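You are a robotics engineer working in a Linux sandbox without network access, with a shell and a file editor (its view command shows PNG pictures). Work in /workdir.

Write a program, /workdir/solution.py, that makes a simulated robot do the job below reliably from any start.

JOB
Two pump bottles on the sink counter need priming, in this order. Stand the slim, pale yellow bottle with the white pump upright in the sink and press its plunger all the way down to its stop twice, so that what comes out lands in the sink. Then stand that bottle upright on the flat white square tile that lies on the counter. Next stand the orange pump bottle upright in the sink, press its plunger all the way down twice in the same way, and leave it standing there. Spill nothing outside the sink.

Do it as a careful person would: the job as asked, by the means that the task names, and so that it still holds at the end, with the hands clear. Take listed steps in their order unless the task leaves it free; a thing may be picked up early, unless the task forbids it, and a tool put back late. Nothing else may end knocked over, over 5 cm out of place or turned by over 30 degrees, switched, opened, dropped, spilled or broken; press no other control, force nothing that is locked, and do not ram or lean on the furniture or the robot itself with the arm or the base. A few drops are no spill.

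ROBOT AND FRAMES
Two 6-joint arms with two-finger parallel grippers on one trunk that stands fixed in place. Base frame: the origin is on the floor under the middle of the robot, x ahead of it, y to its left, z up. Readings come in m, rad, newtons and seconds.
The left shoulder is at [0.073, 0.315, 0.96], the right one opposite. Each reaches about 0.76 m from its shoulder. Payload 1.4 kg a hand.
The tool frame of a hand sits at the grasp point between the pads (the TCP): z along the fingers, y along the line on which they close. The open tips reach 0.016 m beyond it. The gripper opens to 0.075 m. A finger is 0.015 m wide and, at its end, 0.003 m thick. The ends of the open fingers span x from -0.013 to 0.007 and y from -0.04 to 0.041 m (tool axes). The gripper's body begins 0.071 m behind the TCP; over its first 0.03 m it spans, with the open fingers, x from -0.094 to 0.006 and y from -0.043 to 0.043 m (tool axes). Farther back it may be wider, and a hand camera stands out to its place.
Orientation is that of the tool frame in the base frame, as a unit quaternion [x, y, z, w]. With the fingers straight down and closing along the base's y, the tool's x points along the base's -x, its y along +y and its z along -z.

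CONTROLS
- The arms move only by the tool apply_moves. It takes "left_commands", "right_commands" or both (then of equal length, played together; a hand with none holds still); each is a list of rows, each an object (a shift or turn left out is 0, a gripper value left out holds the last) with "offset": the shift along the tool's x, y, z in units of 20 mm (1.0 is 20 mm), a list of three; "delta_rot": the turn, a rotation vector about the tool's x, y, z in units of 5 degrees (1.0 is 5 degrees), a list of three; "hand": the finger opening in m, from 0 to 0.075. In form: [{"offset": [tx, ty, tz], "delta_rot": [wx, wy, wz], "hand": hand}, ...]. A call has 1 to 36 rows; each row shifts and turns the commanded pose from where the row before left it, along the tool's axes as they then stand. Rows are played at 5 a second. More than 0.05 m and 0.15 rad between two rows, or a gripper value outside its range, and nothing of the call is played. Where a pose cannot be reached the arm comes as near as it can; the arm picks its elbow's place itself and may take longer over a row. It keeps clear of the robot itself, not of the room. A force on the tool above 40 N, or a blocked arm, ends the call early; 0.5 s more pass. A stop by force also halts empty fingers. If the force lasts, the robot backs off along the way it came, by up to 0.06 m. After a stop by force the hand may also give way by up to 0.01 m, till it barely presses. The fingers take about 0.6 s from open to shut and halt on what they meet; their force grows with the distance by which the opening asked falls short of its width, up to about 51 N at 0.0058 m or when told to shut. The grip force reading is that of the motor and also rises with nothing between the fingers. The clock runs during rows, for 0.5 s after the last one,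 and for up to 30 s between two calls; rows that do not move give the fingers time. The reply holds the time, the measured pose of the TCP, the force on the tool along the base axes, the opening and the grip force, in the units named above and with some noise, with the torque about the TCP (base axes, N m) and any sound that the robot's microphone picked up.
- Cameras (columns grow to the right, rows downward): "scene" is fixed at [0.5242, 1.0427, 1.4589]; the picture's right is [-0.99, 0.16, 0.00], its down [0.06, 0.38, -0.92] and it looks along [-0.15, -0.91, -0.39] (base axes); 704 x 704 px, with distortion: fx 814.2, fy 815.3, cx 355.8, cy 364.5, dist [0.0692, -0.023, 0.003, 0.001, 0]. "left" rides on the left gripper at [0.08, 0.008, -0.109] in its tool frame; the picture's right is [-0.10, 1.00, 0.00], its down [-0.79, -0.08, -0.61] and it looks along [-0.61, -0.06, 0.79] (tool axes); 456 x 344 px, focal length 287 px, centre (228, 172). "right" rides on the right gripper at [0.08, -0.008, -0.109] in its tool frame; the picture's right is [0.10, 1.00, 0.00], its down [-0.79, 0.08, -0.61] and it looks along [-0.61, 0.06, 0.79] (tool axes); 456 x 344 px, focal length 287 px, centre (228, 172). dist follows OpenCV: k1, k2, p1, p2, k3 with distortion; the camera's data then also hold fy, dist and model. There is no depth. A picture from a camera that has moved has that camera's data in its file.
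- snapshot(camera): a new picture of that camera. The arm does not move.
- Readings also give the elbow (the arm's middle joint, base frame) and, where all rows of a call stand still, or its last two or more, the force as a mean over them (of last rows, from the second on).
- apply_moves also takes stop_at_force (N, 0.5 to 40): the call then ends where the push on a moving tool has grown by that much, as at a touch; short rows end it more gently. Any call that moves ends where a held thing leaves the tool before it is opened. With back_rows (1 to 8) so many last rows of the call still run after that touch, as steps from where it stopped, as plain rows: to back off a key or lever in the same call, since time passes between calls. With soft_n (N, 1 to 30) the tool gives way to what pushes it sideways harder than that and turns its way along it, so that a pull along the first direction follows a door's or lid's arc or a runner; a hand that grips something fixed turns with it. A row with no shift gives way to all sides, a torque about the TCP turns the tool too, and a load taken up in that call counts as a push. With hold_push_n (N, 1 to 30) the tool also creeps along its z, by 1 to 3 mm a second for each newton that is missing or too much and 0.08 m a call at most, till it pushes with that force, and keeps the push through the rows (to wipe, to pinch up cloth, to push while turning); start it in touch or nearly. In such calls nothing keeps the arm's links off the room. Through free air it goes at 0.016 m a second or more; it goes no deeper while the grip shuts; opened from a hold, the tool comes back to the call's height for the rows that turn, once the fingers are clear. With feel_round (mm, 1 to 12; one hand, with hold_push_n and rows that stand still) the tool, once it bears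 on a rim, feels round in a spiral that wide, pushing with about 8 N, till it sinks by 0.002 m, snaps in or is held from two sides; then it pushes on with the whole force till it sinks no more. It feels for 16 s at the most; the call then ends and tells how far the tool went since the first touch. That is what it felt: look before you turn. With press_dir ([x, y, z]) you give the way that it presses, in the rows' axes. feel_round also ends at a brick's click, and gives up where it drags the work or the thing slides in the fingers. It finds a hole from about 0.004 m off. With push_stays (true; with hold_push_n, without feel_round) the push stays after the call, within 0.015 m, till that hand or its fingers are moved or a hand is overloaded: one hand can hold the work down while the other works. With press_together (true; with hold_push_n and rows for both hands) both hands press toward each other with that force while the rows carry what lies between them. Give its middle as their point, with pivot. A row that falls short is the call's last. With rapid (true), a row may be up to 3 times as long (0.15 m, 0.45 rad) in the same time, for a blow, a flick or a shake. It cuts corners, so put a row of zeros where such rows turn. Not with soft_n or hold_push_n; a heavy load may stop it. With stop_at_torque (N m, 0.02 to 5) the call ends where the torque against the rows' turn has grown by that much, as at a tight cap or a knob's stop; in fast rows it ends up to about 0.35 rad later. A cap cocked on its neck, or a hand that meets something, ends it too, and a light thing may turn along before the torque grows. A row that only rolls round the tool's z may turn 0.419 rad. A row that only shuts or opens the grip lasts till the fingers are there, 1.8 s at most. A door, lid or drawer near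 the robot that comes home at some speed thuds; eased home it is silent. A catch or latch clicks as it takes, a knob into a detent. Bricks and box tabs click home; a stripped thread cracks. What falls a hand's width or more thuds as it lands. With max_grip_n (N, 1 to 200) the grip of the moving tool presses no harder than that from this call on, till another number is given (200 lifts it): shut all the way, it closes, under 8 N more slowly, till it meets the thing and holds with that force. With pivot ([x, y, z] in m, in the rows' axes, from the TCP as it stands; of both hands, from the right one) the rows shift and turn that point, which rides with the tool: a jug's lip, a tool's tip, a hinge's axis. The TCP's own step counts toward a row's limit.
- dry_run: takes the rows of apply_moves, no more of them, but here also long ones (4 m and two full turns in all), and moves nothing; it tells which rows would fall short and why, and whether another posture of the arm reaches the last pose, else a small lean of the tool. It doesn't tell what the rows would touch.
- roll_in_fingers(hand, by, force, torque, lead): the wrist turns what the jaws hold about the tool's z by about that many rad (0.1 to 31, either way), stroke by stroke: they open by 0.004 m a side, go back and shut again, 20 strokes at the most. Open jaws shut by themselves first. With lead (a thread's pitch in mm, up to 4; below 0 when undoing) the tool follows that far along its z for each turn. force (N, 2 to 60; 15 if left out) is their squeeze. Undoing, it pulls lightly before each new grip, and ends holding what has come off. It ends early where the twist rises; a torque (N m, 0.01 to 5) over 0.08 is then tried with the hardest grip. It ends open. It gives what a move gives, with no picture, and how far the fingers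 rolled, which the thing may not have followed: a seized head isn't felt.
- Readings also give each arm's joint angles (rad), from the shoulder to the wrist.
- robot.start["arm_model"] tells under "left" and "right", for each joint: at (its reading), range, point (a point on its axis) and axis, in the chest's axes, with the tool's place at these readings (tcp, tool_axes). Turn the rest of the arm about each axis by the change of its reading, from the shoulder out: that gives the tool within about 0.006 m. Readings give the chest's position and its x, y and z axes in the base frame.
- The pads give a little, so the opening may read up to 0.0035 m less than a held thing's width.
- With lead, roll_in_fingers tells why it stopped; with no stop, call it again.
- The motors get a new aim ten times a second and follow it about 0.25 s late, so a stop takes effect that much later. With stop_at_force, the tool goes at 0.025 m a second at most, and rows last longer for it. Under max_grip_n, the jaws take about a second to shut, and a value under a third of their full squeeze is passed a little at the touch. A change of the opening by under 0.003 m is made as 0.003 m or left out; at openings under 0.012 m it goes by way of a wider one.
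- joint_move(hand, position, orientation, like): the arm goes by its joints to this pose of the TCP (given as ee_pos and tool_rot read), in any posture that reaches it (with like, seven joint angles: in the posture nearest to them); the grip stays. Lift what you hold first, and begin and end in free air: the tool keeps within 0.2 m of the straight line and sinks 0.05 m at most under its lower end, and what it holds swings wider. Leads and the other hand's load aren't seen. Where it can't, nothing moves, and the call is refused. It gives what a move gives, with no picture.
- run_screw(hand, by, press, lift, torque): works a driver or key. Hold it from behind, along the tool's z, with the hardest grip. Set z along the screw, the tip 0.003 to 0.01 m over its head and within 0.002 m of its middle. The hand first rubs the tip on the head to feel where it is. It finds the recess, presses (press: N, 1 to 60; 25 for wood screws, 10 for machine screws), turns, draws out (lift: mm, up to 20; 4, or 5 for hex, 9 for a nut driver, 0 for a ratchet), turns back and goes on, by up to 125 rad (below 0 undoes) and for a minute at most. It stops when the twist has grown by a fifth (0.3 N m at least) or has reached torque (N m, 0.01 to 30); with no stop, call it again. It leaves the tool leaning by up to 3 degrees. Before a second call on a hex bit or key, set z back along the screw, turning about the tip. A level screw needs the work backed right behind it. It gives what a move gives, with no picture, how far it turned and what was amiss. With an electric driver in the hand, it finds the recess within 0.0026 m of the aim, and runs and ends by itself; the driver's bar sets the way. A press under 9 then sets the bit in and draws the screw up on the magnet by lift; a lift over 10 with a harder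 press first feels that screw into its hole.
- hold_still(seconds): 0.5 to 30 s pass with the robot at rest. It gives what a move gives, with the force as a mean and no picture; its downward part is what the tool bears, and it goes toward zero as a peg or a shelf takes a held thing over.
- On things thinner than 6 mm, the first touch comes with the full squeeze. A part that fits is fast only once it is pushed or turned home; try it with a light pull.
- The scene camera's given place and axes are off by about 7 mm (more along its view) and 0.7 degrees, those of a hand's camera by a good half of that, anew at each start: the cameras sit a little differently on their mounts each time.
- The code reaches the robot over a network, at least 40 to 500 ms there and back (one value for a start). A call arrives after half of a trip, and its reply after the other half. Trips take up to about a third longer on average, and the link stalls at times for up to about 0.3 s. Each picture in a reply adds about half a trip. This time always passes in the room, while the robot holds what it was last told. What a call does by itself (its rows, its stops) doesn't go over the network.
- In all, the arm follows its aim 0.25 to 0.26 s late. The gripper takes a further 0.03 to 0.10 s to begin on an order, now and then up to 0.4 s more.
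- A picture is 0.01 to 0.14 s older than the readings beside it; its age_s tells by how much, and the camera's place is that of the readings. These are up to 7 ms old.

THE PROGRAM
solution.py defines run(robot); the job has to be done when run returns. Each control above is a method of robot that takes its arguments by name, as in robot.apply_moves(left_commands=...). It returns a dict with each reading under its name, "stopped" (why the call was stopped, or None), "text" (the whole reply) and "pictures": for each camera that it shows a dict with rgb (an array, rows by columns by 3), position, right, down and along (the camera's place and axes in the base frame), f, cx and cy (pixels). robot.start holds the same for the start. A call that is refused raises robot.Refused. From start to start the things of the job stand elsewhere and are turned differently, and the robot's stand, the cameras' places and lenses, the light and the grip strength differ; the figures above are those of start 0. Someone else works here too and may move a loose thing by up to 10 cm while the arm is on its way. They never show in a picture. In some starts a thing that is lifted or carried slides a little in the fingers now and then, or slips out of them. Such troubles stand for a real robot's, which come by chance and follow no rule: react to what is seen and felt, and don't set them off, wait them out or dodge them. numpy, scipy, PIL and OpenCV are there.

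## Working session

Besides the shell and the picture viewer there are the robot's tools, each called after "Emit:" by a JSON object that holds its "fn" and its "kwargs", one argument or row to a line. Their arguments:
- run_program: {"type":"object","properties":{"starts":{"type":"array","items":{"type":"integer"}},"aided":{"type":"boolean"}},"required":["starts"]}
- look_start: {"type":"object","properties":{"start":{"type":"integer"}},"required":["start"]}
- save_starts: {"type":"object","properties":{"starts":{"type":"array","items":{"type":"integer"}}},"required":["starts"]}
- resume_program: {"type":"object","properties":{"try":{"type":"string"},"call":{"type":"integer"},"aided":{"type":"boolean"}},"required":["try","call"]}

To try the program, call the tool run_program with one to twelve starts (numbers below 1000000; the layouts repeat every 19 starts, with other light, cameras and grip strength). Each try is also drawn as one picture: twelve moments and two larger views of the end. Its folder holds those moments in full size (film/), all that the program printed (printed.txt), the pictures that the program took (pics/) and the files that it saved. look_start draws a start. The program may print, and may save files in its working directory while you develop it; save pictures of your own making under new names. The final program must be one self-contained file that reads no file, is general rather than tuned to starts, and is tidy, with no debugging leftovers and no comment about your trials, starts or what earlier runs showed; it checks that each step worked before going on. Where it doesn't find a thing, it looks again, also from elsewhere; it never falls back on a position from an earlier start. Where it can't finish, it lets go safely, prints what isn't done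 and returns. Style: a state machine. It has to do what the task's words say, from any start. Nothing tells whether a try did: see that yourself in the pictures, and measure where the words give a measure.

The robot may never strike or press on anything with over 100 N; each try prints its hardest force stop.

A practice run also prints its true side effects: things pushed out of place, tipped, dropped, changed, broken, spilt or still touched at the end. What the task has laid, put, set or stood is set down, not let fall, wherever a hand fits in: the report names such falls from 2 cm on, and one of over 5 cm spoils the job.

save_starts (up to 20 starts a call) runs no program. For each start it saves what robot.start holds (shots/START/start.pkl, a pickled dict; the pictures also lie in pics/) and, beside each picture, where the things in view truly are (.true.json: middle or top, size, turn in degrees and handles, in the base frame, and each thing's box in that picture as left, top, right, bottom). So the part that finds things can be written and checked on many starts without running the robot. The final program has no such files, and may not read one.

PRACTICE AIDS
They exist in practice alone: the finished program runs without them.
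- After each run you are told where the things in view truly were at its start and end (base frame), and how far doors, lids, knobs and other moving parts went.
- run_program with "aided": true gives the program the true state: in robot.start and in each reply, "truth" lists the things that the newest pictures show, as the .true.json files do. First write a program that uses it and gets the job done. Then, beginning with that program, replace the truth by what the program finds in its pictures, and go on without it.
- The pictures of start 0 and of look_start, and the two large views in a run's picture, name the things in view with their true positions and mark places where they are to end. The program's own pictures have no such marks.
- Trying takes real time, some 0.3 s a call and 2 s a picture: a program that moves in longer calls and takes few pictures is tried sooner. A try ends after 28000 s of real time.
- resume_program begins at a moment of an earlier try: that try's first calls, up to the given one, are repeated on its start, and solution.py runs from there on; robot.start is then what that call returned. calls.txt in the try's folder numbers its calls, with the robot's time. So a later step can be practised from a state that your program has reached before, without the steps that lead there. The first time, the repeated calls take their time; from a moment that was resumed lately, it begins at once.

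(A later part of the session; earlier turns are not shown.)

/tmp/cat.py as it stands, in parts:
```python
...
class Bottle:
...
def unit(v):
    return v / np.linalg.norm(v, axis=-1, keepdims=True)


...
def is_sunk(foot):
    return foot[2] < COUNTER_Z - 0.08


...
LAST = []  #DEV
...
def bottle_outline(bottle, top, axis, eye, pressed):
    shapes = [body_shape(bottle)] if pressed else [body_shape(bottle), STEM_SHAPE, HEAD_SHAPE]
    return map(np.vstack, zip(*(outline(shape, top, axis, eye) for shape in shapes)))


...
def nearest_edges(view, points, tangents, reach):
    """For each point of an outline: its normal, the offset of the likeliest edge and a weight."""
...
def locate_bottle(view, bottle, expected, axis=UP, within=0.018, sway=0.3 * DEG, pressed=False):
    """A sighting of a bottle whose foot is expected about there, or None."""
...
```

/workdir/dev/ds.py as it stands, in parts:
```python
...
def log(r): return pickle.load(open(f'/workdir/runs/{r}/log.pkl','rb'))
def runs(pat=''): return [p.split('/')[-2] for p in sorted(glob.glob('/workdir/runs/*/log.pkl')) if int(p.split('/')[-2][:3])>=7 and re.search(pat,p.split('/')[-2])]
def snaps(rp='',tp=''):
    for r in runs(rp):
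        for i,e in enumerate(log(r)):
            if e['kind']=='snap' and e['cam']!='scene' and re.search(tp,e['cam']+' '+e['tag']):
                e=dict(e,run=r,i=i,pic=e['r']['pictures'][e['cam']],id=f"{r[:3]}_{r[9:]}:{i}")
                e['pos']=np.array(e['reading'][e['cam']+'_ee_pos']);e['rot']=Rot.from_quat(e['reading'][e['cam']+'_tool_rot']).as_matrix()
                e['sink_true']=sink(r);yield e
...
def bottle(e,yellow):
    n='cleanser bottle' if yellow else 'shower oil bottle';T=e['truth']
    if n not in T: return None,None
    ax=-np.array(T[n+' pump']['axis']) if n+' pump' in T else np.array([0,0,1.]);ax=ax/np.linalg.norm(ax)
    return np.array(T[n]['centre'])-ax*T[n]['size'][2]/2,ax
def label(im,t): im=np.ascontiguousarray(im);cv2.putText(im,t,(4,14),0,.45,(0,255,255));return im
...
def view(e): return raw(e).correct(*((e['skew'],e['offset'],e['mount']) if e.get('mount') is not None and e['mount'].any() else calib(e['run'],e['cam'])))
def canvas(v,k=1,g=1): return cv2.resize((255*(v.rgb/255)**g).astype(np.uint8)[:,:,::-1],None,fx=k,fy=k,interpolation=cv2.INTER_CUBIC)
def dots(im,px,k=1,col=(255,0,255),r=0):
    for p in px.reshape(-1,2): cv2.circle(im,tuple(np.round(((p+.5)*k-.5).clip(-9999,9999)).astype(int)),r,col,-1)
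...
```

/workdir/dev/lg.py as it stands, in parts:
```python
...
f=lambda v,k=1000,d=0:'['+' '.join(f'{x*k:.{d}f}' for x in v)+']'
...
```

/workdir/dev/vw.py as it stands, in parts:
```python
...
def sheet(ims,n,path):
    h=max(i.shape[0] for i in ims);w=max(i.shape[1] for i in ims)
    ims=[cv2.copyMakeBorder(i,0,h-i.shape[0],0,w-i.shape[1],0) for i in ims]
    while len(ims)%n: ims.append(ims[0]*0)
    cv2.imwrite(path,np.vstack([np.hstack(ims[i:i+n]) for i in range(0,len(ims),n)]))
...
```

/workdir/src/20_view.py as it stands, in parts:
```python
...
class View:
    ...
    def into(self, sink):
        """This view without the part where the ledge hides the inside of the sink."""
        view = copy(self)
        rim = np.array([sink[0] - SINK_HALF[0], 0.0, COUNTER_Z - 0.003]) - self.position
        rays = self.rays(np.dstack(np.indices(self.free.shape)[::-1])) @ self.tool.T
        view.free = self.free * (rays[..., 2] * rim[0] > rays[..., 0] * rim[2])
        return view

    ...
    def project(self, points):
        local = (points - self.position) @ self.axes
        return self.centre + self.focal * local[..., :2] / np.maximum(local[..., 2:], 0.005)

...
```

Emit:
{"fn": "run_program", "kwargs": {
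  "starts": [58,59,60,61,63,64,66,67,69,71],
  "aided": true
}}

```text
start 58: the program ran to its end; ended at 267 s after 191 calls; force stops 0; side effects: none; picture: runs/011_start58/film.png
truly, at the start (base frame, m): cleanser bottle middle [0.491, 0.2, 0.966], turned -15.0 degrees; cleanser bottle pump middle [0.491, 0.198, 1.079], slid to -0.0 (shut 0.0, open 0.013); white swatch tile middle [0.456, -0.373, 0.884], turned 102.0 degrees; shower oil bottle middle [0.42, -0.17, 0.969], turned -89.0 degrees; shower oil bottle pump middle [0.418, -0.17, 1.084], slid to -0.0 (shut 0.0, open 0.013); nail brush middle [0.494, 0.35, 0.893], turned -75.0 degrees; thermometer stand middle [0.574, 0.43, 0.925], turned -90.0 degrees; measuring beaker middle [0.594, -0.39, 0.935], turned -90.0 degrees; soap drawer middle [0.558, 0.435, 0.747], slid to 0.0 (shut 0.0, open 0.366); bath thermometer middle [0.574, 0.43, 0.98], turned -90.0 degrees; dental drawer middle [0.558, -0.56, 0.747], slid to 0.0 (shut 0.0, open 0.366); wax pot middle [0.52, 0.67, 0.925], turned -90.0 degrees; white electric toothbrush key middle [0.636, -0.59, 0.98], slid to -0.0 (shut 0.0, open 0.002)
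truly, at the end (base frame, m): cleanser bottle middle [0.454, -0.374, 0.974], turned -78.0 degrees; cleanser bottle pump middle [0.452, -0.374, 1.087], slid to -0.0 (shut 0.0, open 0.013); white swatch tile middle [0.456, -0.373, 0.884], turned 102.0 degrees; shower oil bottle middle [0.545, -0.191, 0.813], turned -96.0 degrees; shower oil bottle pump middle [0.543, -0.191, 0.928], slid to -0.0 (shut 0.0, open 0.013); nail brush middle [0.494, 0.35, 0.893], turned -75.0 degrees; bath thermometer middle [0.574, 0.43, 0.98], turned -90.0 degrees; thermometer stand middle [0.574, 0.43, 0.925], turned -90.0 degrees; measuring beaker middle [0.594, -0.39, 0.935], turned -90.0 degrees
truly, parts that move: cleanser bottle pump slides from 0 (shut) to 13 (open) mm: -0 at the start, -0 to 13 on the way, -0 at the end; shower oil bottle pump slides from 0 (shut) to 13 (open) mm: -0 at the start, -0 to 13 on the way, -0 at the end; soap drawer slides from 0 (shut) to 366 (open) mm: 0 at the start, 0 to 0 on the way, 0 at the end; dental drawer slides from 0 (shut) to 366 (open) mm: 0 at the start, 0 to 0 on the way, 0 at the end; white electric toothbrush key slides from 0 (shut) to 2 (open) mm: -0 at the start, -0 to -0 on the way, -0 at the end; bath thermometer key slides from 0 (shut) to 3 (open) mm: -0 at the start, -0 to -0 on the way, -0 at the end; sensor soap dispenser switch turns from 0 (shut) to 56 (open) degrees: -0 at the start, -0 to -0 on the way, -0 at the end; swan neck tap heat knob turns from 0 (shut) to 90 (open) degrees: 0 at the start, 0 to 0 on the way, 0 at the end
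10:7 17:12 10:7 16:13 10:8 15:12 10:8 15:13

start 59: the program ran to its end; ended at 440 s after 271 calls; force stops 0; side effects: none; picture: runs/011_start59/film.png
truly, at the start (base frame, m): cleanser bottle middle [0.539, 0.266, 0.966], turned -23.0 degrees; cleanser bottle pump middle [0.538, 0.264, 1.079], slid to -0.0 (shut 0.0, open 0.013); white swatch tile middle [0.555, -0.472, 0.884], turned -2.0 degrees; shower oil bottle middle [0.529, -0.271, 0.969], turned 146.0 degrees; shower oil bottle pump middle [0.53, -0.269, 1.084], slid to -0.0 (shut 0.0, open 0.013); nail brush middle [0.61, 0.36, 0.893], turned -75.0 degrees; soap drawer middle [0.658, 0.385, 0.747], slid to 0.0 (shut 0.0, open 0.366); thermometer stand middle [0.69, 0.44, 0.925], turned -90.0 degrees; measuring beaker middle [0.71, -0.38, 0.935], turned -90.0 degrees; bath thermometer middle [0.69, 0.44, 0.98], turned -90.0 degrees
truly, at the end (base frame, m): cleanser bottle middle [0.532, -0.47, 0.974], turned -108.0 degrees; cleanser bottle pump middle [0.53, -0.47, 1.087], slid to -0.0 (shut 0.0, open 0.013); white swatch tile middle [0.555, -0.472, 0.884], turned -2.0 degrees; shower oil bottle middle [0.637, -0.239, 0.813], turned 142.0 degrees; shower oil bottle pump middle [0.639, -0.237, 0.928], slid to -0.0 (shut 0.0, open 0.013); nail brush middle [0.61, 0.36, 0.893], turned -75.0 degrees
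truly, parts that move: cleanser bottle pump slides from 0 (shut) to 13 (open) mm: -0 at the start, -0 to 13 on the way, -0 at the end; shower oil bottle pump slides from 0 (shut) to 13 (open) mm: -0 at the start, -0 to 13 on the way, -0 at the end; soap drawer slides from 0 (shut) to 366 (open) mm: 0 at the start, 0 to 0 on the way, 0 at the end; bath thermometer key slides from 0 (shut) to 3 (open) mm: -0 at the start, -0 to -0 on the way, -0 at the end; sensor soap dispenser switch turns from 0 (shut) to 56 (open) degrees: -0 at the start, -0 to -0 on the way, -0 at the end; wax warmer heat dial turns from 0 (shut) to 180 (open) degrees: 0 at the start, 0 to 0 on the way, 0 at the end; wax warmer lid turns from 0 (shut) to 100 (open) degrees: -0 at the start, -0 to -0 on the way, -0 at the end; swan neck tap heat knob turns from 0 (shut) to 90 (open) degrees: 0 at the start, 0 to 0 on the way, 0 at the end
PICK: the pale yellow bottle is not seen in the fingers
PUMP: the pale yellow bottle does not stand where it was
PUMP: the pale yellow bottle does not stand where it was
10:8 15:12 10:7 16:12 18:12 10:5 17:11 19:12 10:6 17:12

start 60: the program ran to its end; ended at 265 s after 196 calls; force stops 0; side effects: none; picture: runs/011_start60/film.png
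truly, at the start (base frame, m): cleanser bottle middle [0.422, 0.201, 0.966], turned -40.0 degrees; cleanser bottle pump middle [0.421, 0.2, 1.079], slid to -0.0 (shut 0.0, open 0.013); white swatch tile middle [0.497, -0.415, 0.884], turned -115.0 degrees; shower oil bottle middle [0.477, -0.285, 0.969], turned -17.0 degrees; shower oil bottle pump middle [0.476, -0.287, 1.084], slid to -0.0 (shut 0.0, open 0.013); nail brush middle [0.51, 0.462, 0.893], turned -75.0 degrees; measuring beaker middle [0.61, -0.278, 0.935], turned -90.0 degrees; soap drawer middle [0.558, 0.485, 0.747], slid to 0.0 (shut 0.0, open 0.366); thermometer stand middle [0.59, 0.542, 0.925], turned -90.0 degrees; bath thermometer middle [0.59, 0.542, 0.98], turned -90.0 degrees; dental drawer middle [0.558, -0.51, 0.747], slid to 0.0 (shut 0.0, open 0.366)
truly, at the end (base frame, m): cleanser bottle middle [0.482, -0.418, 0.974], turned -110.0 degrees; cleanser bottle pump middle [0.48, -0.417, 1.087], slid to -0.0 (shut 0.0, open 0.013); white swatch tile middle [0.497, -0.415, 0.884], turned -115.0 degrees; shower oil bottle middle [0.525, -0.156, 0.813], turned -4.0 degrees; shower oil bottle pump middle [0.525, -0.158, 0.928], slid to -0.0 (shut 0.0, open 0.013); nail brush middle [0.51, 0.462, 0.893], turned -75.0 degrees; measuring beaker middle [0.61, -0.278, 0.935], turned -90.0 degrees; bath thermometer middle [0.59, 0.542, 0.98], turned -90.0 degrees
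truly, parts that move: cleanser bottle pump slides from 0 (shut) to 13 (open) mm: -0 at the start, -0 to 13 on the way, -0 at the end; shower oil bottle pump slides from 0 (shut) to 13 (open) mm: -0 at the start, -0 to 13 on the way, -0 at the end; soap drawer slides from 0 (shut) to 366 (open) mm: 0 at the start, 0 to 0 on the way, 0 at the end; dental drawer slides from 0 (shut) to 366 (open) mm: 0 at the start, 0 to 0 on the way, 0 at the end; bath thermometer key slides from 0 (shut) to 3 (open) mm: -0 at the start, -0 to -0 on the way, -0 at the end; white electric toothbrush key slides from 0 (shut) to 2 (open) mm: -0 at the start, -0 to -0 on the way, -0 at the end; sensor soap dispenser switch turns from 0 (shut) to 56 (open) degrees: -0 at the start, -0 to -0 on the way, -0 at the end; swan neck tap heat knob turns from 0 (shut) to 90 (open) degrees: 0 at the start, 0 to 0 on the way, 0 at the end
10:6 17:12 10:7 16:12 10:6 17:12 10:7 17:13

start 61: the program ran to its end; ended at 335 s after 207 calls; force stops 0; side effects: none; picture: runs/011_start61/film.png
truly, at the start (base frame, m): cleanser bottle middle [0.428, 0.225, 0.966], turned -141.0 degrees; cleanser bottle pump middle [0.427, 0.226, 1.079], slid to -0.0 (shut 0.0, open 0.013); white swatch tile middle [0.45, -0.443, 0.884], turned 162.0 degrees; shower oil bottle middle [0.427, -0.269, 0.969], turned -139.0 degrees; shower oil bottle pump middle [0.426, -0.267, 1.084], slid to -0.0 (shut 0.0, open 0.013); nail brush middle [0.51, 0.434, 0.893], turned -75.0 degrees; toothbrush middle [0.48, -0.63, 0.889], turned 0.0 degrees; dental drawer middle [0.558, -0.51, 0.747], slid to 0.0 (shut 0.0, open 0.366); measuring beaker middle [0.61, -0.306, 0.935], turned -90.0 degrees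; soap drawer middle [0.558, 0.485, 0.747], slid to 0.0 (shut 0.0, open 0.366); bath thermometer middle [0.59, 0.514, 0.98], turned -90.0 degrees; white electric toothbrush middle [0.65, -0.54, 0.994], turned -90.0 degrees
truly, at the end (base frame, m): cleanser bottle middle [0.444, -0.433, 0.974], turned 148.0 degrees; cleanser bottle pump middle [0.445, -0.431, 1.087], slid to -0.0 (shut 0.0, open 0.013); white swatch tile middle [0.45, -0.443, 0.884], turned 163.0 degrees; shower oil bottle middle [0.553, -0.136, 0.813], turned -116.0 degrees; shower oil bottle pump middle [0.551, -0.135, 0.928], slid to -0.0 (shut 0.0, open 0.013); nail brush middle [0.51, 0.434, 0.893], turned -75.0 degrees; bath thermometer middle [0.59, 0.514, 0.98], turned -90.0 degrees; measuring beaker middle [0.61, -0.306, 0.935], turned -90.0 degrees; thermometer stand middle [0.59, 0.514, 0.925], turned -90.0 degrees
truly, parts that move: cleanser bottle pump slides from 0 (shut) to 13 (open) mm: -0 at the start, -0 to 13 on the way, -0 at the end; shower oil bottle pump slides from 0 (shut) to 13 (open) mm: -0 at the start, -0 to 13 on the way, -0 at the end; dental drawer slides from 0 (shut) to 366 (open) mm: 0 at the start, 0 to 0 on the way, 0 at the end; soap drawer slides from 0 (shut) to 366 (open) mm: 0 at the start, 0 to 0 on the way, 0 at the end; bath thermometer key slides from 0 (shut) to 3 (open) mm: -0 at the start, -0 to -0 on the way, -0 at the end; sensor soap dispenser switch turns from 0 (shut) to 56 (open) degrees: -0 at the start, -0 to -0 on the way, -0 at the end; swan neck tap heat knob turns from 0 (shut) to 90 (open) degrees: 0 at the start, 0 to 0 on the way, 0 at the end; swan neck tap lever turns from 0 (shut) to 60 (open) degrees: 0 at the start, 0 to 0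 on the way, 0 at the end
10:7 17:12 10:7 16:12 10:8 15:12 10:7 16:13

start 63: the program ran to its end; ended at 277 s after 209 calls; force stops 0; side effects: none; picture: runs/011_start63/film.png
truly, at the start (base frame, m): cleanser bottle middle [0.506, 0.357, 0.966], turned 18.0 degrees; cleanser bottle pump middle [0.507, 0.355, 1.079], slid to -0.0 (shut 0.0, open 0.013); white swatch tile middle [0.456, -0.313, 0.884], turned -163.0 degrees; shower oil bottle middle [0.452, -0.132, 0.969], turned 128.0 degrees; shower oil bottle pump middle [0.454, -0.131, 1.084], slid to -0.0 (shut 0.0, open 0.013); soap drawer middle [0.558, 0.485, 0.747], slid to 0.0 (shut 0.0, open 0.366); wax pot middle [0.52, 0.72, 0.925], turned -90.0 degrees; bath thermometer key middle [0.578, 0.528, 1.027], slid to -0.0 (shut 0.0, open 0.003); bath thermometer middle [0.59, 0.528, 0.98], turned -90.0 degrees; measuring beaker middle [0.61, -0.292, 0.935], turned -90.0 degrees; dental drawer middle [0.558, -0.51, 0.747], slid to 0.0 (shut 0.0, open 0.366); toothbrush middle [0.48, -0.63, 0.889], turned 0.0 degrees; white electric toothbrush middle [0.65, -0.54, 0.994], turned -90.0 degrees
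truly, at the end (base frame, m): cleanser bottle middle [0.443, -0.312, 0.974], turned -42.0 degrees; cleanser bottle pump middle [0.442, -0.313, 1.087], slid to -0.0 (shut 0.0, open 0.013); white swatch tile middle [0.456, -0.313, 0.884], turned -163.0 degrees; shower oil bottle middle [0.535, -0.146, 0.813], turned 123.0 degrees; shower oil bottle pump middle [0.537, -0.145, 0.928], slid to -0.0 (shut 0.0, open 0.013); nail brush middle [0.51, 0.448, 0.893], turned -75.0 degrees; bath thermometer key middle [0.578, 0.528, 1.027], slid to -0.0 (shut 0.0, open 0.003); measuring beaker middle [0.61, -0.292, 0.935], turned -90.0 degrees; bath thermometer middle [0.59, 0.528, 0.98], turned -90.0 degrees; thermometer stand middle [0.59, 0.528, 0.925], turned -90.0 degrees
truly, parts that move: cleanser bottle pump slides from 0 (shut) to 13 (open) mm: -0 at the start, -0 to 13 on the way, -0 at the end; shower oil bottle pump slides from 0 (shut) to 13 (open) mm: -0 at the start, -0 to 13 on the way, -0 at the end; soap drawer slides from 0 (shut) to 366 (open) mm: 0 at the start, 0 to 0 on the way, 0 at the end; bath thermometer key slides from 0 (shut) to 3 (open) mm: -0 at the start, -0 to -0 on the way, -0 at the end; dental drawer slides from 0 (shut) to 366 (open) mm: 0 at the start, 0 to 0 on the way, 0 at the end; sensor soap dispenser switch turns from 0 (shut) to 56 (open) degrees: -0 at the start, -0 to -0 on the way, -0 at the end; wax warmer heat dial turns from 0 (shut) to 180 (open) degrees: 0 at the start, 0 to 0 on the way, 0 at the end; wax warmer lid turns from 0 (shut) to 100 (open) degrees: -0 at the start, -0 to -0 on the way, -0 at the end
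10:7 16:12 10:8 15:12 16:12 10:7 16:12 10:7 16:12

start 64: the program ran to its end; ended at 319 s after 244 calls; force stops 0; side effects: none; picture: runs/011_start64/film.png
truly, at the start (base frame, m): cleanser bottle middle [0.55, 0.295, 0.966], turned 4.0 degrees; cleanser bottle pump middle [0.55, 0.293, 1.079], slid to -0.0 (shut 0.0, open 0.013); white swatch tile middle [0.489, -0.459, 0.884], turned -8.0 degrees; shower oil bottle middle [0.443, -0.277, 0.969], turned 67.0 degrees; shower oil bottle pump middle [0.445, -0.278, 1.084], slid to -0.0 (shut 0.0, open 0.013); soap drawer middle [0.558, 0.435, 0.747], slid to 0.0 (shut 0.0, open 0.366); measuring beaker middle [0.61, -0.33, 0.935], turned -90.0 degrees; dental drawer middle [0.558, -0.56, 0.747], slid to 0.0 (shut 0.0, open 0.366); toothbrush middle [0.48, -0.68, 0.889], turned 0.0 degrees; bath thermometer middle [0.59, 0.49, 0.98], turned -90.0 degrees; white electric toothbrush middle [0.65, -0.59, 0.994], turned -90.0 degrees
truly, at the end (base frame, m): cleanser bottle middle [0.484, -0.457, 0.974], turned -72.0 degrees; care sink top [0.645, -0.06, 0.724], turned -90.0 degrees; cleanser bottle pump middle [0.483, -0.458, 1.087], slid to -0.0 (shut 0.0, open 0.013); white swatch tile middle [0.489, -0.459, 0.884], turned -8.0 degrees; shower oil bottle middle [0.547, -0.187, 0.813], turned 76.0 degrees; shower oil bottle pump middle [0.549, -0.187, 0.928], slid to -0.0 (shut 0.0, open 0.013); measuring beaker middle [0.61, -0.33, 0.935], turned -90.0 degrees
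truly, parts that move: cleanser bottle pump slides from 0 (shut) to 13 (open) mm: -0 at the start, -0 to 13 on the way, -0 at the end; shower oil bottle pump slides from 0 (shut) to 13 (open) mm: -0 at the start, -0 to 13 on the way, -0 at the end; soap drawer slides from 0 (shut) to 366 (open) mm: 0 at the start, 0 to 0 on the way, 0 at the end; dental drawer slides from 0 (shut) to 366 (open) mm: 0 at the start, 0 to 0 on the way, 0 at the end; bath thermometer key slides from 0 (shut) to 3 (open) mm: -0 at the start, -0 to -0 on the way, -0 at the end; sensor soap dispenser switch turns from 0 (shut) to 56 (open) degrees: -0 at the start, -0 to -0 on the way, -0 at the end; wax warmer lid turns from 0 (shut) to 100 (open) degrees: -0 at the start, -0 to -0 on the way, -0 at the end; swan neck tap heat knob turns from 0 (shut) to 90 (open) degrees: 0 at the start, 0 to 0 on the way, 0 at the end
PICK: the pale yellow bottle slid in the fingers
10:6 17:13 10:7 16:12 10:6 17:13 10:7 17:13

start 66: the program ran to its end; ended at 340 s after 206 calls; force stops 0; side effects: none; picture: runs/011_start66/film.png
truly, at the start (base frame, m): cleanser bottle middle [0.549, 0.276, 0.966], turned 141.0 degrees; cleanser bottle pump middle [0.55, 0.277, 1.079], slid to -0.0 (shut 0.0, open 0.013); white swatch tile middle [0.51, -0.453, 0.884], turned -95.0 degrees; shower oil bottle middle [0.428, -0.161, 0.969], turned 46.0 degrees; shower oil bottle pump middle [0.429, -0.162, 1.084], slid to -0.0 (shut 0.0, open 0.013); nail brush middle [0.465, 0.4, 0.893], turned -75.0 degrees; measuring beaker middle [0.565, -0.34, 0.935], turned -90.0 degrees; thermometer stand middle [0.545, 0.48, 0.925], turned -90.0 degrees; bath thermometer middle [0.545, 0.48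, 0.98], turned -90.0 degrees; soap drawer middle [0.558, 0.485, 0.747], slid to 0.0 (shut 0.0, open 0.366); dental drawer middle [0.558, -0.51, 0.747], slid to 0.0 (shut 0.0, open 0.366); toothbrush middle [0.48, -0.63, 0.889], turned 0.0 degrees; white electric toothbrush key middle [0.636, -0.54, 0.98], slid to -0.0 (shut 0.0, open 0.002); white electric toothbrush middle [0.65, -0.54, 0.994], turned -90.0 degrees
truly, at the end (base frame, m): cleanser bottle middle [0.496, -0.46, 0.974], turned 63.0 degrees; cleanser bottle pump middle [0.497, -0.46, 1.087], slid to -0.0 (shut 0.0, open 0.013); white swatch tile middle [0.51, -0.453, 0.884], turned -95.0 degrees; shower oil bottle middle [0.538, -0.152, 0.813], turned 46.0 degrees; shower oil bottle pump middle [0.539, -0.153, 0.928], slid to -0.0 (shut 0.0, open 0.013); nail brush middle [0.465, 0.4, 0.893], turned -75.0 degrees; bath thermometer middle [0.545, 0.48, 0.98], turned -90.0 degrees; measuring beaker middle [0.565, -0.34, 0.935], turned -90.0 degrees; thermometer stand middle [0.545, 0.48, 0.925], turned -90.0 degrees
truly, parts that move: cleanser bottle pump slides from 0 (shut) to 13 (open) mm: -0 at the start, -0 to 13 on the way, -0 at the end; shower oil bottle pump slides from 0 (shut) to 13 (open) mm: -0 at the start, -0 to 13 on the way, -0 at the end; soap drawer slides from 0 (shut) to 366 (open) mm: 0 at the start, 0 to 0 on the way, 0 at the end; dental drawer slides from 0 (shut) to 366 (open) mm: 0 at the start, 0 to 0 on the way, 0 at the end; white electric toothbrush key slides from 0 (shut) to 2 (open) mm: -0 at the start, -0 to -0 on the way, -0 at the end; bath thermometer key slides from 0 (shut) to 3 (open) mm: -0 at the start, -0 to -0 on the way, -0 at the end; sensor soap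 dispenser switch turns from 0 (shut) to 56 (open) degrees: -0 at the start, -0 to -0 on the way, -0 at the end; swan neck tap heat knob turns from 0 (shut) to 90 (open) degrees: 0 at the start, 0 to 0 on the way, 0 at the end
10:7 17:12 10:8 14:12 10:8 15:11 17:13 10:7 16:12

start 67: the program ran to its end; ended at 273 s after 207 calls; force stops 0; side effects: none; picture: runs/011_start67/film.png
truly, at the start (base frame, m): cleanser bottle middle [0.49, 0.306, 0.966], turned 99.0 degrees; cleanser bottle pump middle [0.492, 0.306, 1.079], slid to -0.0 (shut 0.0, open 0.013); white swatch tile middle [0.489, -0.307, 0.884], turned 94.0 degrees; shower oil bottle middle [0.485, -0.181, 0.969], turned -135.0 degrees; shower oil bottle pump middle [0.484, -0.18, 1.084], slid to -0.0 (shut 0.0, open 0.013); measuring beaker middle [0.62, -0.34, 0.935], turned -90.0 degrees; nail brush middle [0.52, 0.4, 0.893], turned -75.0 degrees; dental drawer middle [0.608, -0.51, 0.747], slid to 0.0 (shut 0.0, open 0.366); thermometer stand middle [0.6, 0.48, 0.925], turned -90.0 degrees; bath thermometer key middle [0.588, 0.48, 1.027], slid to -0.0 (shut 0.0, open 0.003); bath thermometer middle [0.6, 0.48, 0.98], turned -90.0 degrees; soap drawer middle [0.608, 0.485, 0.747], slid to 0.0 (shut 0.0, open 0.366); white electric toothbrush key middle [0.686, -0.54, 0.98], slid to -0.0 (shut 0.0, open 0.002); white electric toothbrush middle [0.7, -0.54, 0.994], turned -90.0 degrees
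truly, at the end (base frame, m): cleanser bottle middle [0.479, -0.304, 0.974], turned 51.0 degrees; cleanser bottle pump middle [0.48, -0.305, 1.087], slid to -0.0 (shut 0.0, open 0.013); white swatch tile middle [0.489, -0.307, 0.884], turned 94.0 degrees; shower oil bottle middle [0.598, -0.141, 0.813], turned -126.0 degrees; shower oil bottle pump middle [0.596, -0.14, 0.928], slid to -0.0 (shut 0.0, open 0.013); nail brush middle [0.52, 0.4, 0.893], turned -75.0 degrees; bath thermometer key middle [0.588, 0.48, 1.027], slid to -0.0 (shut 0.0, open 0.003); bath thermometer middle [0.6, 0.48, 0.98], turned -90.0 degrees; measuring beaker middle [0.62, -0.34, 0.935], turned -90.0 degrees; thermometer stand middle [0.6, 0.48, 0.925], turned -90.0 degrees
truly, parts that move: cleanser bottle pump slides from 0 (shut) to 13 (open) mm: -0 at the start, -0 to 13 on the way, -0 at the end; shower oil bottle pump slides from 0 (shut) to 13 (open) mm: -0 at the start, -0 to 13 on the way, -0 at the end; dental drawer slides from 0 (shut) to 366 (open) mm: 0 at the start, 0 to 0 on the way, 0 at the end; bath thermometer key slides from 0 (shut) to 3 (open) mm: -0 at the start, -0 to -0 on the way, -0 at the end; soap drawer slides from 0 (shut) to 366 (open) mm: 0 at the start, 0 to 0 on the way, 0 at the end; white electric toothbrush key slides from 0 (shut) to 2 (open) mm: -0 at the start, -0 to -0 on the way, -0 at the end; sensor soap dispenser switch turns from 0 (shut) to 56 (open) degrees: -0 at the start, -0 to -0 on the way, -0 at the end; wax warmer heat dial turns from 0 (shut) to 180 (open) degrees: 0 at the start, 0 to 0 on the way, 0 at the end
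10:7 17:12 10:8 14:12 10:6 17:12 10:7 16:12 17:13

start 69: the program ran to its end; ended at 319 s after 219 calls; force stops 0; side effects: none; picture: runs/011_start69/film.png
truly, at the start (base frame, m): cleanser bottle middle [0.471, 0.457, 0.966], turned 23.0 degrees; care sink top [0.695, 0.04, 0.724], turned -90.0 degrees; cleanser bottle pump middle [0.472, 0.455, 1.079], slid to -0.0 (shut 0.0, open 0.013); white swatch tile middle [0.557, -0.348, 0.884], turned -174.0 degrees; shower oil bottle middle [0.55, -0.212, 0.969], turned -3.0 degrees; shower oil bottle pump middle [0.55, -0.214, 1.084], slid to -0.0 (shut 0.0, open 0.013); nail brush middle [0.56, 0.501, 0.893], turned -75.0 degrees; measuring beaker middle [0.66, -0.239, 0.935], turned -90.0 degrees; dental drawer middle [0.608, -0.46, 0.747], slid to 0.0 (shut 0.0, open 0.366); toothbrush middle [0.53, -0.58, 0.889], turned 0.0 degrees; soap drawer middle [0.608, 0.535, 0.747], slid to 0.0 (shut 0.0, open 0.366); thermometer stand middle [0.64, 0.581, 0.925], turned -90.0 degrees; bath thermometer key middle [0.628, 0.581, 1.027], slid to -0.0 (shut 0.0, open 0.003); wax pot middle [0.57, 0.77, 0.925], turned -90.0 degrees; bath thermometer middle [0.64, 0.581, 0.98], turned -90.0 degrees; white electric toothbrush middle [0.7, -0.49, 0.994], turned -90.0 degrees
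truly, at the end (base frame, m): cleanser bottle middle [0.543, -0.354, 0.974], turned -69.0 degrees; care sink top [0.695, 0.04, 0.724], turned -90.0 degrees; cleanser bottle pump middle [0.542, -0.354, 1.087], slid to -0.0 (shut 0.0, open 0.013); white swatch tile middle [0.557, -0.348, 0.884], turned -174.0 degrees; shower oil bottle middle [0.587, -0.098, 0.813], turned 6.0 degrees; shower oil bottle pump middle [0.587, -0.1, 0.928], slid to -0.0 (shut 0.0, open 0.013); nail brush middle [0.56, 0.501, 0.893], turned -75.0 degrees
truly, parts that move: cleanser bottle pump slides from 0 (shut) to 13 (open) mm: -0 at the start, -0 to 13 on the way, -0 at the end; shower oil bottle pump slides from 0 (shut) to 13 (open) mm: -0 at the start, -0 to 13 on the way, -0 at the end; dental drawer slides from 0 (shut) to 366 (open) mm: 0 at the start, 0 to 0 on the way, 0 at the end; soap drawer slides from 0 (shut) to 366 (open) mm: 0 at the start, 0 to 0 on the way, 0 at the end; bath thermometer key slides from 0 (shut) to 3 (open) mm: -0 at the start, -0 to -0 on the way, -0 at the end; sensor soap dispenser switch turns from 0 (shut) to 56 (open) degrees: -0 at the start, -0 to -0 on the way, -0 at the end; wax warmer heat dial turns from 0 (shut) to 180 (open) degrees: 0 at the start, 0 to 0 on the way, 0 at the end; wax warmer lid turns from 0 (shut) to 100 (open) degrees: -0 at the start, -0 to -0 on the way, -0 at the end
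10:7 17:12 10:7 16:12 10:6 17:12 18:13 10:6 17:12

start 71: the program ran to its end; ended at 297 s after 229 calls; force stops 0; side effects: none; picture: runs/011_start71/film.png
truly, at the start (base frame, m): cleanser bottle middle [0.515, 0.312, 0.966], turned -180.0 degrees; care sink top [0.695, 0.14, 0.724], turned -90.0 degrees; cleanser bottle pump middle [0.515, 0.314, 1.079], slid to -0.0 (shut 0.0, open 0.013); white swatch tile middle [0.497, -0.322, 0.884], turned 67.0 degrees; shower oil bottle middle [0.486, -0.083, 0.969], turned -67.0 degrees; shower oil bottle pump middle [0.484, -0.084, 1.084], slid to -0.0 (shut 0.0, open 0.013); toothbrush middle [0.53, -0.48, 0.889], turned 0.0 degrees; dental drawer middle [0.608, -0.36, 0.747], slid to 0.0 (shut 0.0, open 0.366); measuring beaker middle [0.628, -0.19, 0.935], turned -90.0 degrees; white electric toothbrush middle [0.7, -0.39, 0.994], turned -90.0 degrees; rolled face cloth middle [0.558, -0.63, 0.899]; toothbrush charger middle [0.82, -0.39, 0.902], turned -90.0 degrees
truly, at the end (base frame, m): cleanser bottle middle [0.494, -0.315, 0.974], turned 122.0 degrees; care sink top [0.695, 0.14, 0.724], turned -90.0 degrees; cleanser bottle pump middle [0.495, -0.314, 1.087], slid to -0.0 (shut 0.0, open 0.013); white swatch tile middle [0.497, -0.322, 0.884], turned 67.0 degrees; shower oil bottle middle [0.598, 0.006, 0.813], turned -65.0 degrees; shower oil bottle pump middle [0.596, 0.005, 0.928], slid to -0.0 (shut 0.0, open 0.013); toothbrush middle [0.53, -0.48, 0.889], turned 0.0 degrees; measuring beaker middle [0.628, -0.19, 0.935], turned -90.0 degrees
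truly, parts that move: cleanser bottle pump slides from 0 (shut) to 13 (open) mm: -0 at the start, -0 to 13 on the way, -0 at the end; shower oil bottle pump slides from 0 (shut) to 13 (open) mm: -0 at the start, -0 to 13 on the way, -0 at the end; dental drawer slides from 0 (shut) to 366 (open) mm: 0 at the start, 0 to 0 on the way, 0 at the end; bath thermometer key slides from 0 (shut) to 3 (open) mm: -0 at the start, -0 to -0 on the way, -0 at the end; swan neck tap heat knob turns from 0 (shut) to 90 (open) degrees: 0 at the start, 0 to 0 on the way, 0 at the end; soap drawer slides from 0 (shut) to 366 (open) mm: 0 at the start, 0 to 0 on the way, 0 at the end; sensor soap dispenser switch turns from 0 (shut) to 56 (open) degrees: -0 at the start, -0 to -0 on the way, -0 at the end; swan neck tap lever turns from 0 (shut) to 60 (open) degrees: 0 at the start, 0 to 0 on the way, 0 at the end
10:7 17:13 10:8 14:11 16:13 10:7 16:13 10:8 14:12
```

```bash
cd /workdir && cat > dev/audit.py <<'E'
from ds import *
for r in runs(sys.argv[1]):
    L=log(r);o=[r[9:]]
    for y,n in((True,'cleanser bottle'),(False,'shower oil bottle')):
        peaks=[];cur=0;out=0;tl=0
        for e in L:
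            if n+' pump' not in e['truth'] or n not in e['truth']: continue
            p=e['truth'][n+' pump']['now']*1000;f,ax=bottle(e,y)
            if f[2]>.75: out=max(out,p)
            if p>3: cur=max(cur,p)
            elif cur: peaks.append(round(cur,1));cur=0
            if 'press' in e['tag']: tl=max(tl,np.degrees(np.arccos(ax[2])))
        o.append(f'{peaks} out{out:.1f} lean{tl:.0f}')
    T=L[-1]['truth'];o.append('tile%s'%((bottle(L[-1],True)[0]-T['white swatch tile']['centre'])[:2]*1000).round().astype(int))
    o.append('w'+','.join(f"{e['r'][e['side']+'_gripper_width']*1000:.0f}" for e in L if e['tag']=='pick/grip'))
    o.append('rel'+','.join(f"{np.degrees(np.arccos(bottle(p,'yellow' in p['bottle'])[1][2])):.0f}" for p,e in zip(L,L[1:]) if 'release' in e['tag']))
    for n in('cleanser bottle','shower oil bottle','white swatch tile'):
        P=[(i,e['tag'],np.array(e['truth'][n]['centre'])) for i,e in enumerate(L) if n in e['truth']]
        for (i,t,a),(j,u,b) in zip(P,P[1:]):
            if np.linalg.norm(a-b)>.012 and (not L[j].get('hold') or ('yellow' in L[j]['bottle'])!=(n[0]=='c') or n[0]=='w'): o.append(f'MOVED {n[:5]} {j} {u} {((b-a)*1000).round()}')
    o.append(f"cpu{L[-1]['cpu']:.0f}")
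    print(*o)
E
python dev/audit.py 011; python dev/lg.py 011_start59 '' 24 60 | cut -c1-190; python dev/lg.py 011_start64 'pick/(grip|move|stand)' | cut -c1-190
```

```text
58 [13.0, 13.0] out2.9 lean0 [13.0, 13.0] out0.0 lean0 tile[-2 -1] w30,27,27 rel2,1,1 cpu32
59 [13.0, 13.0] out2.6 lean0 [13.0, 13.0] out1.3 lean0 tile[-23   2] w29,28,27,29 rel1,1,1,2 cpu47
60 [13.0, 13.0] out2.1 lean0 [13.0, 13.0] out2.3 lean0 tile[-15  -3] w28,27,31 rel2,1,2 cpu33
61 [13.0, 13.0] out2.7 lean0 [13.0, 13.0] out0.0 lean0 tile[-6 10] w27,28,27 rel2,1,1 cpu32
63 [13.0, 13.0] out2.2 lean0 [13.0, 13.0] out0.0 lean0 tile[-13   1] w30,27,27 rel2,1,2 cpu32
64 [3.4, 13.0, 13.0] out3.4 lean0 [13.0, 13.0] out0.0 lean0 tile[-5  2] w30,29,27,27 rel3,1,2,2 MOVED clean 56 pick/grip [  0. -12.   2.] cpu39
66 [13.0, 13.0] out0.0 lean0 [13.0, 13.0] out1.8 lean0 tile[-14  -7] w27,27,31 rel3,1,2 cpu33
67 [13.0, 13.0] out0.0 lean0 [13.0, 13.0] out0.1 lean0 tile[-10   3] w27,27,30 rel2,1,1 cpu31
69 [13.0, 13.0] out2.7 lean0 [13.0, 13.0] out1.2 lean0 tile[-14  -6] w30,27,32 rel2,1,3 cpu33
71 [3.2, 13.0, 13.0] out3.2 lean0 [13.0, 13.0] out0.0 lean0 tile[-3  7] w30,30,27,27 rel1,1,1,1 MOVED clean 103 pick/grip [ 0. 12.  2.] cpu37
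25 48.1 l pick/move p[537 266 1048] e[-4 -0 -0] r[-0.0 0.3 0.1] L0.0 w75.1 | foot[539 266 880] ax[-0 -0] col-tcp[2 0 -1] pump-0.0
26 49.5 l pick/settle p[540 265 1049] e[-1 -1 0] r[-0.2 0.0 0.0] L0.0 w75.1 | foot[539 266 880] ax[-0 -0] col-tcp[-1 1 -2] pump-0.0
28 53.1 l pick/grip p[541 266 1050] e[1 0 1] r[-0.2 -0.2 0.0] L0.0 w28.6 | foot[536 248 882] ax[1 6] col-tcp[-2 1 -2] pump2.6
29 55.0 l pick/move p[541 265 1086] e[-0 1 3] r[-0.1 -0.3 0.1] L1.7 w28.6 | foot[535 248 918] ax[1 6] col-tcp[-2 2 -2] pump2.6
31 57.6 l recover/move p[540 265 1099] e[-1 -1 3] r[0.0 -0.4 0.1] L1.7 w28.2 | foot[536 248 931] ax[1 6] col-tcp[-2 2 -3] pump2.5
33 62.1 l carry/move p[601 53 1088] e[-4 2 5] r[-0.2 0.1 0.1] L1.7 w28.2 | foot[624 40 919] ax[-8 5] col-tcp[-1 2 -3] pump2.5
35 66.0 l set_down/move p[634 39 933] e[-4 -1 4] r[-0.3 0.0 0.2] L1.7 w28.2 | foot[630 38 762] ax[1 1] col-tcp[-2 2 -4] pump2.5
37 68.9 l set_down/stand/move p[640 40 916] e[-0 -1 10] r[-0.4 -0.8 -0.1] L1.7 w28.2 | foot[638 39 745] ax[-0 1] col-tcp[-2 3 -4] pump2.5
38 70.3 l set_down/stand/settle p[641 42 910] e[1 0 3] r[0.1 -0.5 0.1] L1.7 w28.2 | foot[638 40 738] ax[1 1] col-tcp[-1 2 -4] pump2.5
39 71.8 l set_down/stand/settle p[641 42 908] e[1 0 1] r[0.1 -0.3 0.0] L1.7 w28.2 | foot[638 40 737] ax[1 1] col-tcp[-1 2 -3] pump2.5
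40 74.0 l set_down/stand/move p[641 42 894] e[0 1 -1] r[0.2 0.0 0.1] L0.0 w28.2 | foot[638 41 724] ax[1 1] col-tcp[-1 3 -2] pump2.5
41 75.0 l set_down/stand/move p[641 42 894] e[0 1 2] r[0.2 0.0 0.1] L-0.7 w28.2 | foot[638 41 724] ax[1 1] col-tcp[-1 3 -2] pump2.5
42 76.0 l set_down/stand/move p[641 42 894] e[0 1 0] r[0.2 0.0 0.1] L0.0 w28.2 | foot[638 41 724] ax[1 1] col-tcp[-1 3 -3] pump2.5
43 80.5 l own/stand/release/grip p[641 41 895] e[0 -0 1] r[0.1 -0.1 0.2] L0.0 w75.1 | foot[637 41 724] ax[-0 -0] col-tcp[-4 -0 -5] pump-0.0
44 82.2 l set_down/move p[628 47 918] e[1 -1 -7] r[0.1 0.4 0.1] L0.0 w75.1 | foot[637 41 724] ax[-0 -0] col-tcp[9 -6 -27] pump-0.0
46 84.5 l pump/move p[629 40 956] e[-0 0 -9] r[-0.3 1.1 0.4] L0.0 w75.1 | foot[637 41 724] ax[-0 -0] col-tcp[8 1 -66] pump-0.0
47 86.0 l pump/settle p[629 40 960] e[0 -1 -5] r[-0.0 0.4 0.5] L0.0 w75.1 | foot[637 41 724] ax[-0 -0] col-tcp[8 1 -69] pump-0.0
48 87.8 l pump/grip p[629 39 961] e[0 -1 -5] r[-0.0 0.2 0.3] L0.0 w0.0 | foot[637 41 724] ax[-0 -0] col-tcp[8 2 -70] pump-0.0
49 89.3 l pump/hover/move p[629 40 955] e[0 -0 -0] r[0.0 0.2 0.3] L0.0 w0.0 | foot[637 41 724] ax[-0 -0] col-tcp[8 1 -65] pump-0.0
51 92.0 l look/withdraw/grip p[628 39 953] e[-0 -1 -2] r[0.1 0.0 -0.1] L0.0 w74.8 | foot[637 41 724] ax[-0 -0] col-tcp[9 2 -63] pump-0.0
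52 96.7 l k/withdraw/retire/move p[243 217 1101] e[1 -0 -2] r[0.2 0.3 0.2] L0.0 w74.8 | foot[637 41 724] ax[-0 -0] col-tcp[394 -176 -211] pump-0.0
53 97.7 l /look_toward/park/move p[242 216 1102] e[0 -1 2] r[0.2 -0.1 0.2] L0.0 w74.8 | foot[637 41 724] ax[-0 -0] col-tcp[395 -175 -211] pump-0.0
55 99.4 r /look_toward/park/move p[260 -293 1100] e[0 -2 -0] r[0.2 -0.1 0.5] L0.0 w75.1 | foot[637 41 724] ax[-0 -0] col-tcp[377 334 -209] pump-0.0
57 101.8 r /look_toward/park/move p[249 -364 1099] e[-0 -0 -1] r[0.2 0.1 0.2] L0.0 w75.1 | foot[637 41 724] ax[-0 -0] col-tcp[388 405 -209] pump-0.0
59 107.5 r approach/park/move p[260 -298 1099] e[1 2 -1] r[-0.2 0.2 -0.3] L0.0 w75.1 | foot[637 41 724] ax[-0 -0] col-tcp[376 339 -209] pump-0.0
60 108.5 l approach/park/move p[242 217 1101] e[0 -1 1] r[0.3 0.1 0.3] L0.0 w74.8 | foot[637 41 724] ax[-0 -0] col-tcp[394 -176 -210] pump-0.0
25 38.3 l pick/move p[553 295 1042] e[-0 0 1] r[-0.1 -0.1 0.1] L0.0 w75.1 | foot[550 295 880] ax[-0 -0] col-tcp[-3 -0 5] pump-0.0
27 40.5 l pick/grip p[553 295 1041] e[-1 0 1] r[-0.1 -0.1 0.1] L0.0 w29.7 | foot[550 274 882] ax[-0 7] col-tcp[-3 0 6] pump3.0
28 42.1 l pick/move p[552 295 1075] e[-2 -0 1] r[-0.1 -0.3 0.2] L1.7 w29.7 | foot[549 274 916] ax[-0 7] col-tcp[-3 0 6] pump3.0
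30 44.3 l pick/stand/move p[538 297 1054] e[0 2 -6] r[0.1 0.7 -0.4] L1.7 w29.7 | foot[529 290 892] ax[2 3] col-tcp[-3 1 6] pump2.9
31 45.5 l pick/stand/settle p[538 296 1056] e[-0 1 -4] r[0.2 0.6 -0.1] L1.7 w29.7 | foot[529 290 894] ax[2 2] col-tcp[-2 0 6] pump2.9
32 46.7 l pick/stand/settle p[538 295 1059] e[1 0 -1] r[-0.2 0.1 0.1] L1.7 w29.7 | foot[530 290 898] ax[2 2] col-tcp[-3 1 6] pump2.9
33 48.5 l pick/stand/move p[534 294 1042] e[-4 -1 -5] r[-0.2 1.4 0.4] L0.0 w29.7 | foot[523 289 882] ax[3 2] col-tcp[-3 0 6] pump2.9
34 49.7 l pick/stand/move p[533 294 1041] e[-4 -1 1] r[-0.2 0.8 0.4] L-0.7 w29.7 | foot[524 289 880] ax[2 2] col-tcp[-3 1 6] pump2.9
35 50.5 l pick/stand/move p[534 294 1042] e[-4 -1 1] r[-0.2 0.7 0.4] L0.0 w29.7 | foot[525 289 880] ax[2 2] col-tcp[-3 0 5] pump2.9
36 53.5 l ick/stand/release/grip p[539 293 1044] e[1 -2 3] r[-0.2 -0.5 0.2] L0.0 w74.8 | foot[525 289 880] ax[-0 -0] col-tcp[-14 -4 3] pump-0.0
50 71.8 l pick/move p[524 290 1038] e[-5 1 -2] r[-0.2 0.7 0.2] L0.0 w74.8 | foot[525 289 880] ax[-0 -0] col-tcp[1 -1 8] pump-0.0
56 78.7 l pick/grip p[531 288 1041] e[2 -0 1] r[0.2 -0.3 -0.1] L0.0 w29.4 | foot[524 265 882] ax[1 8] col-tcp[-5 0 7] pump3.4
57 80.3 l pick/move p[527 290 1076] e[-2 -0 1] r[-0.2 -0.4 -0.1] L1.7 w29.4 | foot[520 266 914] ax[1 8] col-tcp[-6 -0 4] pump0.0
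128 170.2 r pick/move p[547 70 898] e[-1 1 6] r[0.0 -0.7 0.1] L0.0 w75.1 | foot[543 68 724] ax[-0 -0] col-tcp[-4 -2 -8] pump-0.0
134 177.5 r pick/grip p[549 70 889] e[0 0 -4] r[-0.0 -0.0 -0.2] L0.0 w27.3 | foot[542 69 724] ax[-0 -0] col-tcp[-7 -1 3] pump-0.0
135 179.1 r pick/move p[549 71 931] e[-1 1 5] r[-0.1 -0.5 -0.2] L1.7 w27.3 | foot[543 71 766] ax[-0 -1] col-tcp[-6 -2 2] pump-0.0
160 217.2 r pick/move p[439 -278 1049] e[-5 0 -2] r[-0.2 0.5 0.1] L0.0 w74.8 | foot[443 -277 880] ax[-0 -0] col-tcp[4 1 3] pump-0.0
163 220.9 r pick/grip p[446 -278 1052] e[2 -0 2] r[0.1 -0.5 -0.0] L0.0 w27.3 | foot[443 -277 880] ax[-0 -0] col-tcp[-3 1 -0] pump-0.0
164 222.5 r pick/move p[444 -278 1084] e[-1 0 -2] r[-0.0 -0.7 -0.1] L3.3 w27.3 | foot[441 -277 911] ax[-0 -0] col-tcp[-3 1 -1] pump-0.0
```

```bash
cd /workdir && cat > dev/th.py <<'E'
# replay close-up sightings as the program made them
import sys,time;sys.path.insert(0,'/workdir/dev');from ds import *
R=[];f=lambda v,k=1000,d=1:'['+' '.join(f'{x*k:5.{d}f}' for x in v)+']'
for e in snaps(sys.argv[1],sys.argv[2]):
    y='yellow' in e['bottle'];b=S.Bottle('b',*((.0185,.173,1.7,S.pale_yellow) if y else (.026,.178,3.3,S.orange)));foot,ax=bottle(e,y);v=view(e)
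    held='check_hold' in e['tag']
    F0,A0=(v.tcp+v.tool@e['hold'][0],v.tool@e['hold'][1]) if held else (e['foot'],S.UP)
    if foot is None: foot,ax=F0,A0
    if S.is_sunk(F0): v=v.into(e['sink'])
    S.LAST[:]=foot,ax,0,0,0
    s=(S.locate_held(v,b,F0,A0) if hasattr(S,'locate_held') else S.locate_bottle(v,b,F0,A0,sway=2*S.DEG)) if held else S.locate_bottle(v,b,F0,within=.03 if 'approach' in e['tag'] else .018)
    F,A,q,sc,n=(s.foot,s.axis,s.edges,s.hue,s.extent) if s else S.LAST;tp=F+A*b.height
    top=foot+ax*b.height;d=S.unit((top-v.position)*[1,1,0]);B=np.array([d,np.cross(S.UP,d),S.UP])
    t=f"{e['id']} {e['cam'][0]} {e['tag'][:-5][-20:]:20} {'ok' if s else 'NO'} e{q:.2f} h{sc:.2f} n{n} top{f(B@(tp-top))} ax{f((B@(A-ax))[:2],57.3)} was{f((B@(A0-ax))[:2],57.3)}"
    im=canvas(v,1.5,.7);P,T=S.bottle_outline(b,tp,A,v.position,False);n,o,w=S.nearest_edges(v,P,T,1);px=v.project(P);im[cv2.resize(v.free,None,fx=1.5,fy=1.5)<.5]//=2
    dots(im,px[w>.4],1.5,(0,200,0),1);dots(im,px[w<=.4],1.5,(0,0,255),1);u=int(np.clip(v.project(tp)[0]*1.5,120,564))
    R.append(((q-np.linalg.norm((B@(A-ax))[:2])*3*held) if s else -1,t,label(im[:420,u-120:u+120][::-1,::-1],e['id']),B@(tp-top),B@(A-ax)))
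R.sort(key=lambda x:x[0]);N=int(sys.argv[3]) if len(sys.argv)>3 else 7
for x in R[:N]: print(x[1])
print(len(R),'top',f(np.median([x[3] for x in R],0)),f(np.std([x[3] for x in R],0)),'ax',f(np.median([x[4] for x in R],0),57.3),f(np.std([x[4] for x in R],0),57.3))
sheet([x[2] for x in R[:N]],7,'v/a.png')
E
python dev/th.py 011 'sight_bottle|check_hold' 14
```

```text
011_59:30 l pick/check_hold      NO e0.35 h0.92 n143 top[ 11.1  -4.9  -4.0] ax[  2.2  -3.4] was[ -0.8  -6.6]
011_59:50 l p/hover/sight_bottle NO e0.55 h-0.00 n93 top[  1.3  -2.1   0.5] ax[  0.0   0.7] was[  0.0   0.0]
011_59:70 l p/hover/sight_bottle NO e0.56 h0.00 n93 top[  1.8  -2.0   0.4] ax[  0.1   0.6] was[  0.0   0.0]
011_59:144 l carry/check_hold     ok e0.50 h1.00 n126 top[  4.6  -2.6   0.1] ax[  3.8   0.6] was[  0.9  -0.3]
011_60:30 l pick/check_hold      ok e0.51 h0.99 n152 top[  5.1  -7.5  -1.5] ax[  3.6  -1.0] was[ -0.7  -5.0]
011_59:204 r pick/check_hold      ok e0.56 h0.94 n144 top[  5.8  -0.7  -1.9] ax[  4.4   0.3] was[  0.3   3.8]
011_59:208 r set_down/check_hold  ok e0.57 h0.91 n146 top[  8.9  -4.8  -1.9] ax[  4.2   0.2] was[  3.2   0.7]
011_60:138 r set_down/check_hold  ok e0.50 h0.97 n142 top[  8.7  -0.1  -0.8] ax[ -2.8   0.2] was[ -1.2  -1.1]
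011_63:32 l carry/check_hold     ok e0.54 h0.87 n161 top[ 13.5 -10.5  13.0] ax[ -3.3  -0.6] was[ -3.6  -0.7]
011_61:118 r carry/check_hold     ok e0.53 h0.97 n148 top[  9.2  -0.8  -2.8] ax[  3.0   0.6] was[  0.8   0.3]
011_64:29 l pick/check_hold      ok e0.52 h0.79 n167 top[ 18.7  -0.3  -6.3] ax[ -1.6  -2.3] was[  0.1  -7.6]
011_60:32 l carry/check_hold     ok e0.59 h0.98 n150 top[  4.9 -10.4   1.4] ax[  4.2  -0.4] was[  3.0  -0.9]
011_59:206 r carry/check_hold     ok e0.60 h0.93 n142 top[  8.9  -4.9  -2.3] ax[  4.2   0.2] was[  4.2   0.7]
011_58:30 l pick/check_hold      ok e0.49 h0.94 n166 top[  5.9  -2.1  -2.7] ax[ -0.1  -2.1] was[ -0.2  -7.3]
288 top [  2.3  -1.3   0.2] [  2.8   4.6   3.0] ax [  0.1  -0.1  -0.0] [  1.0   0.6   0.1]
```

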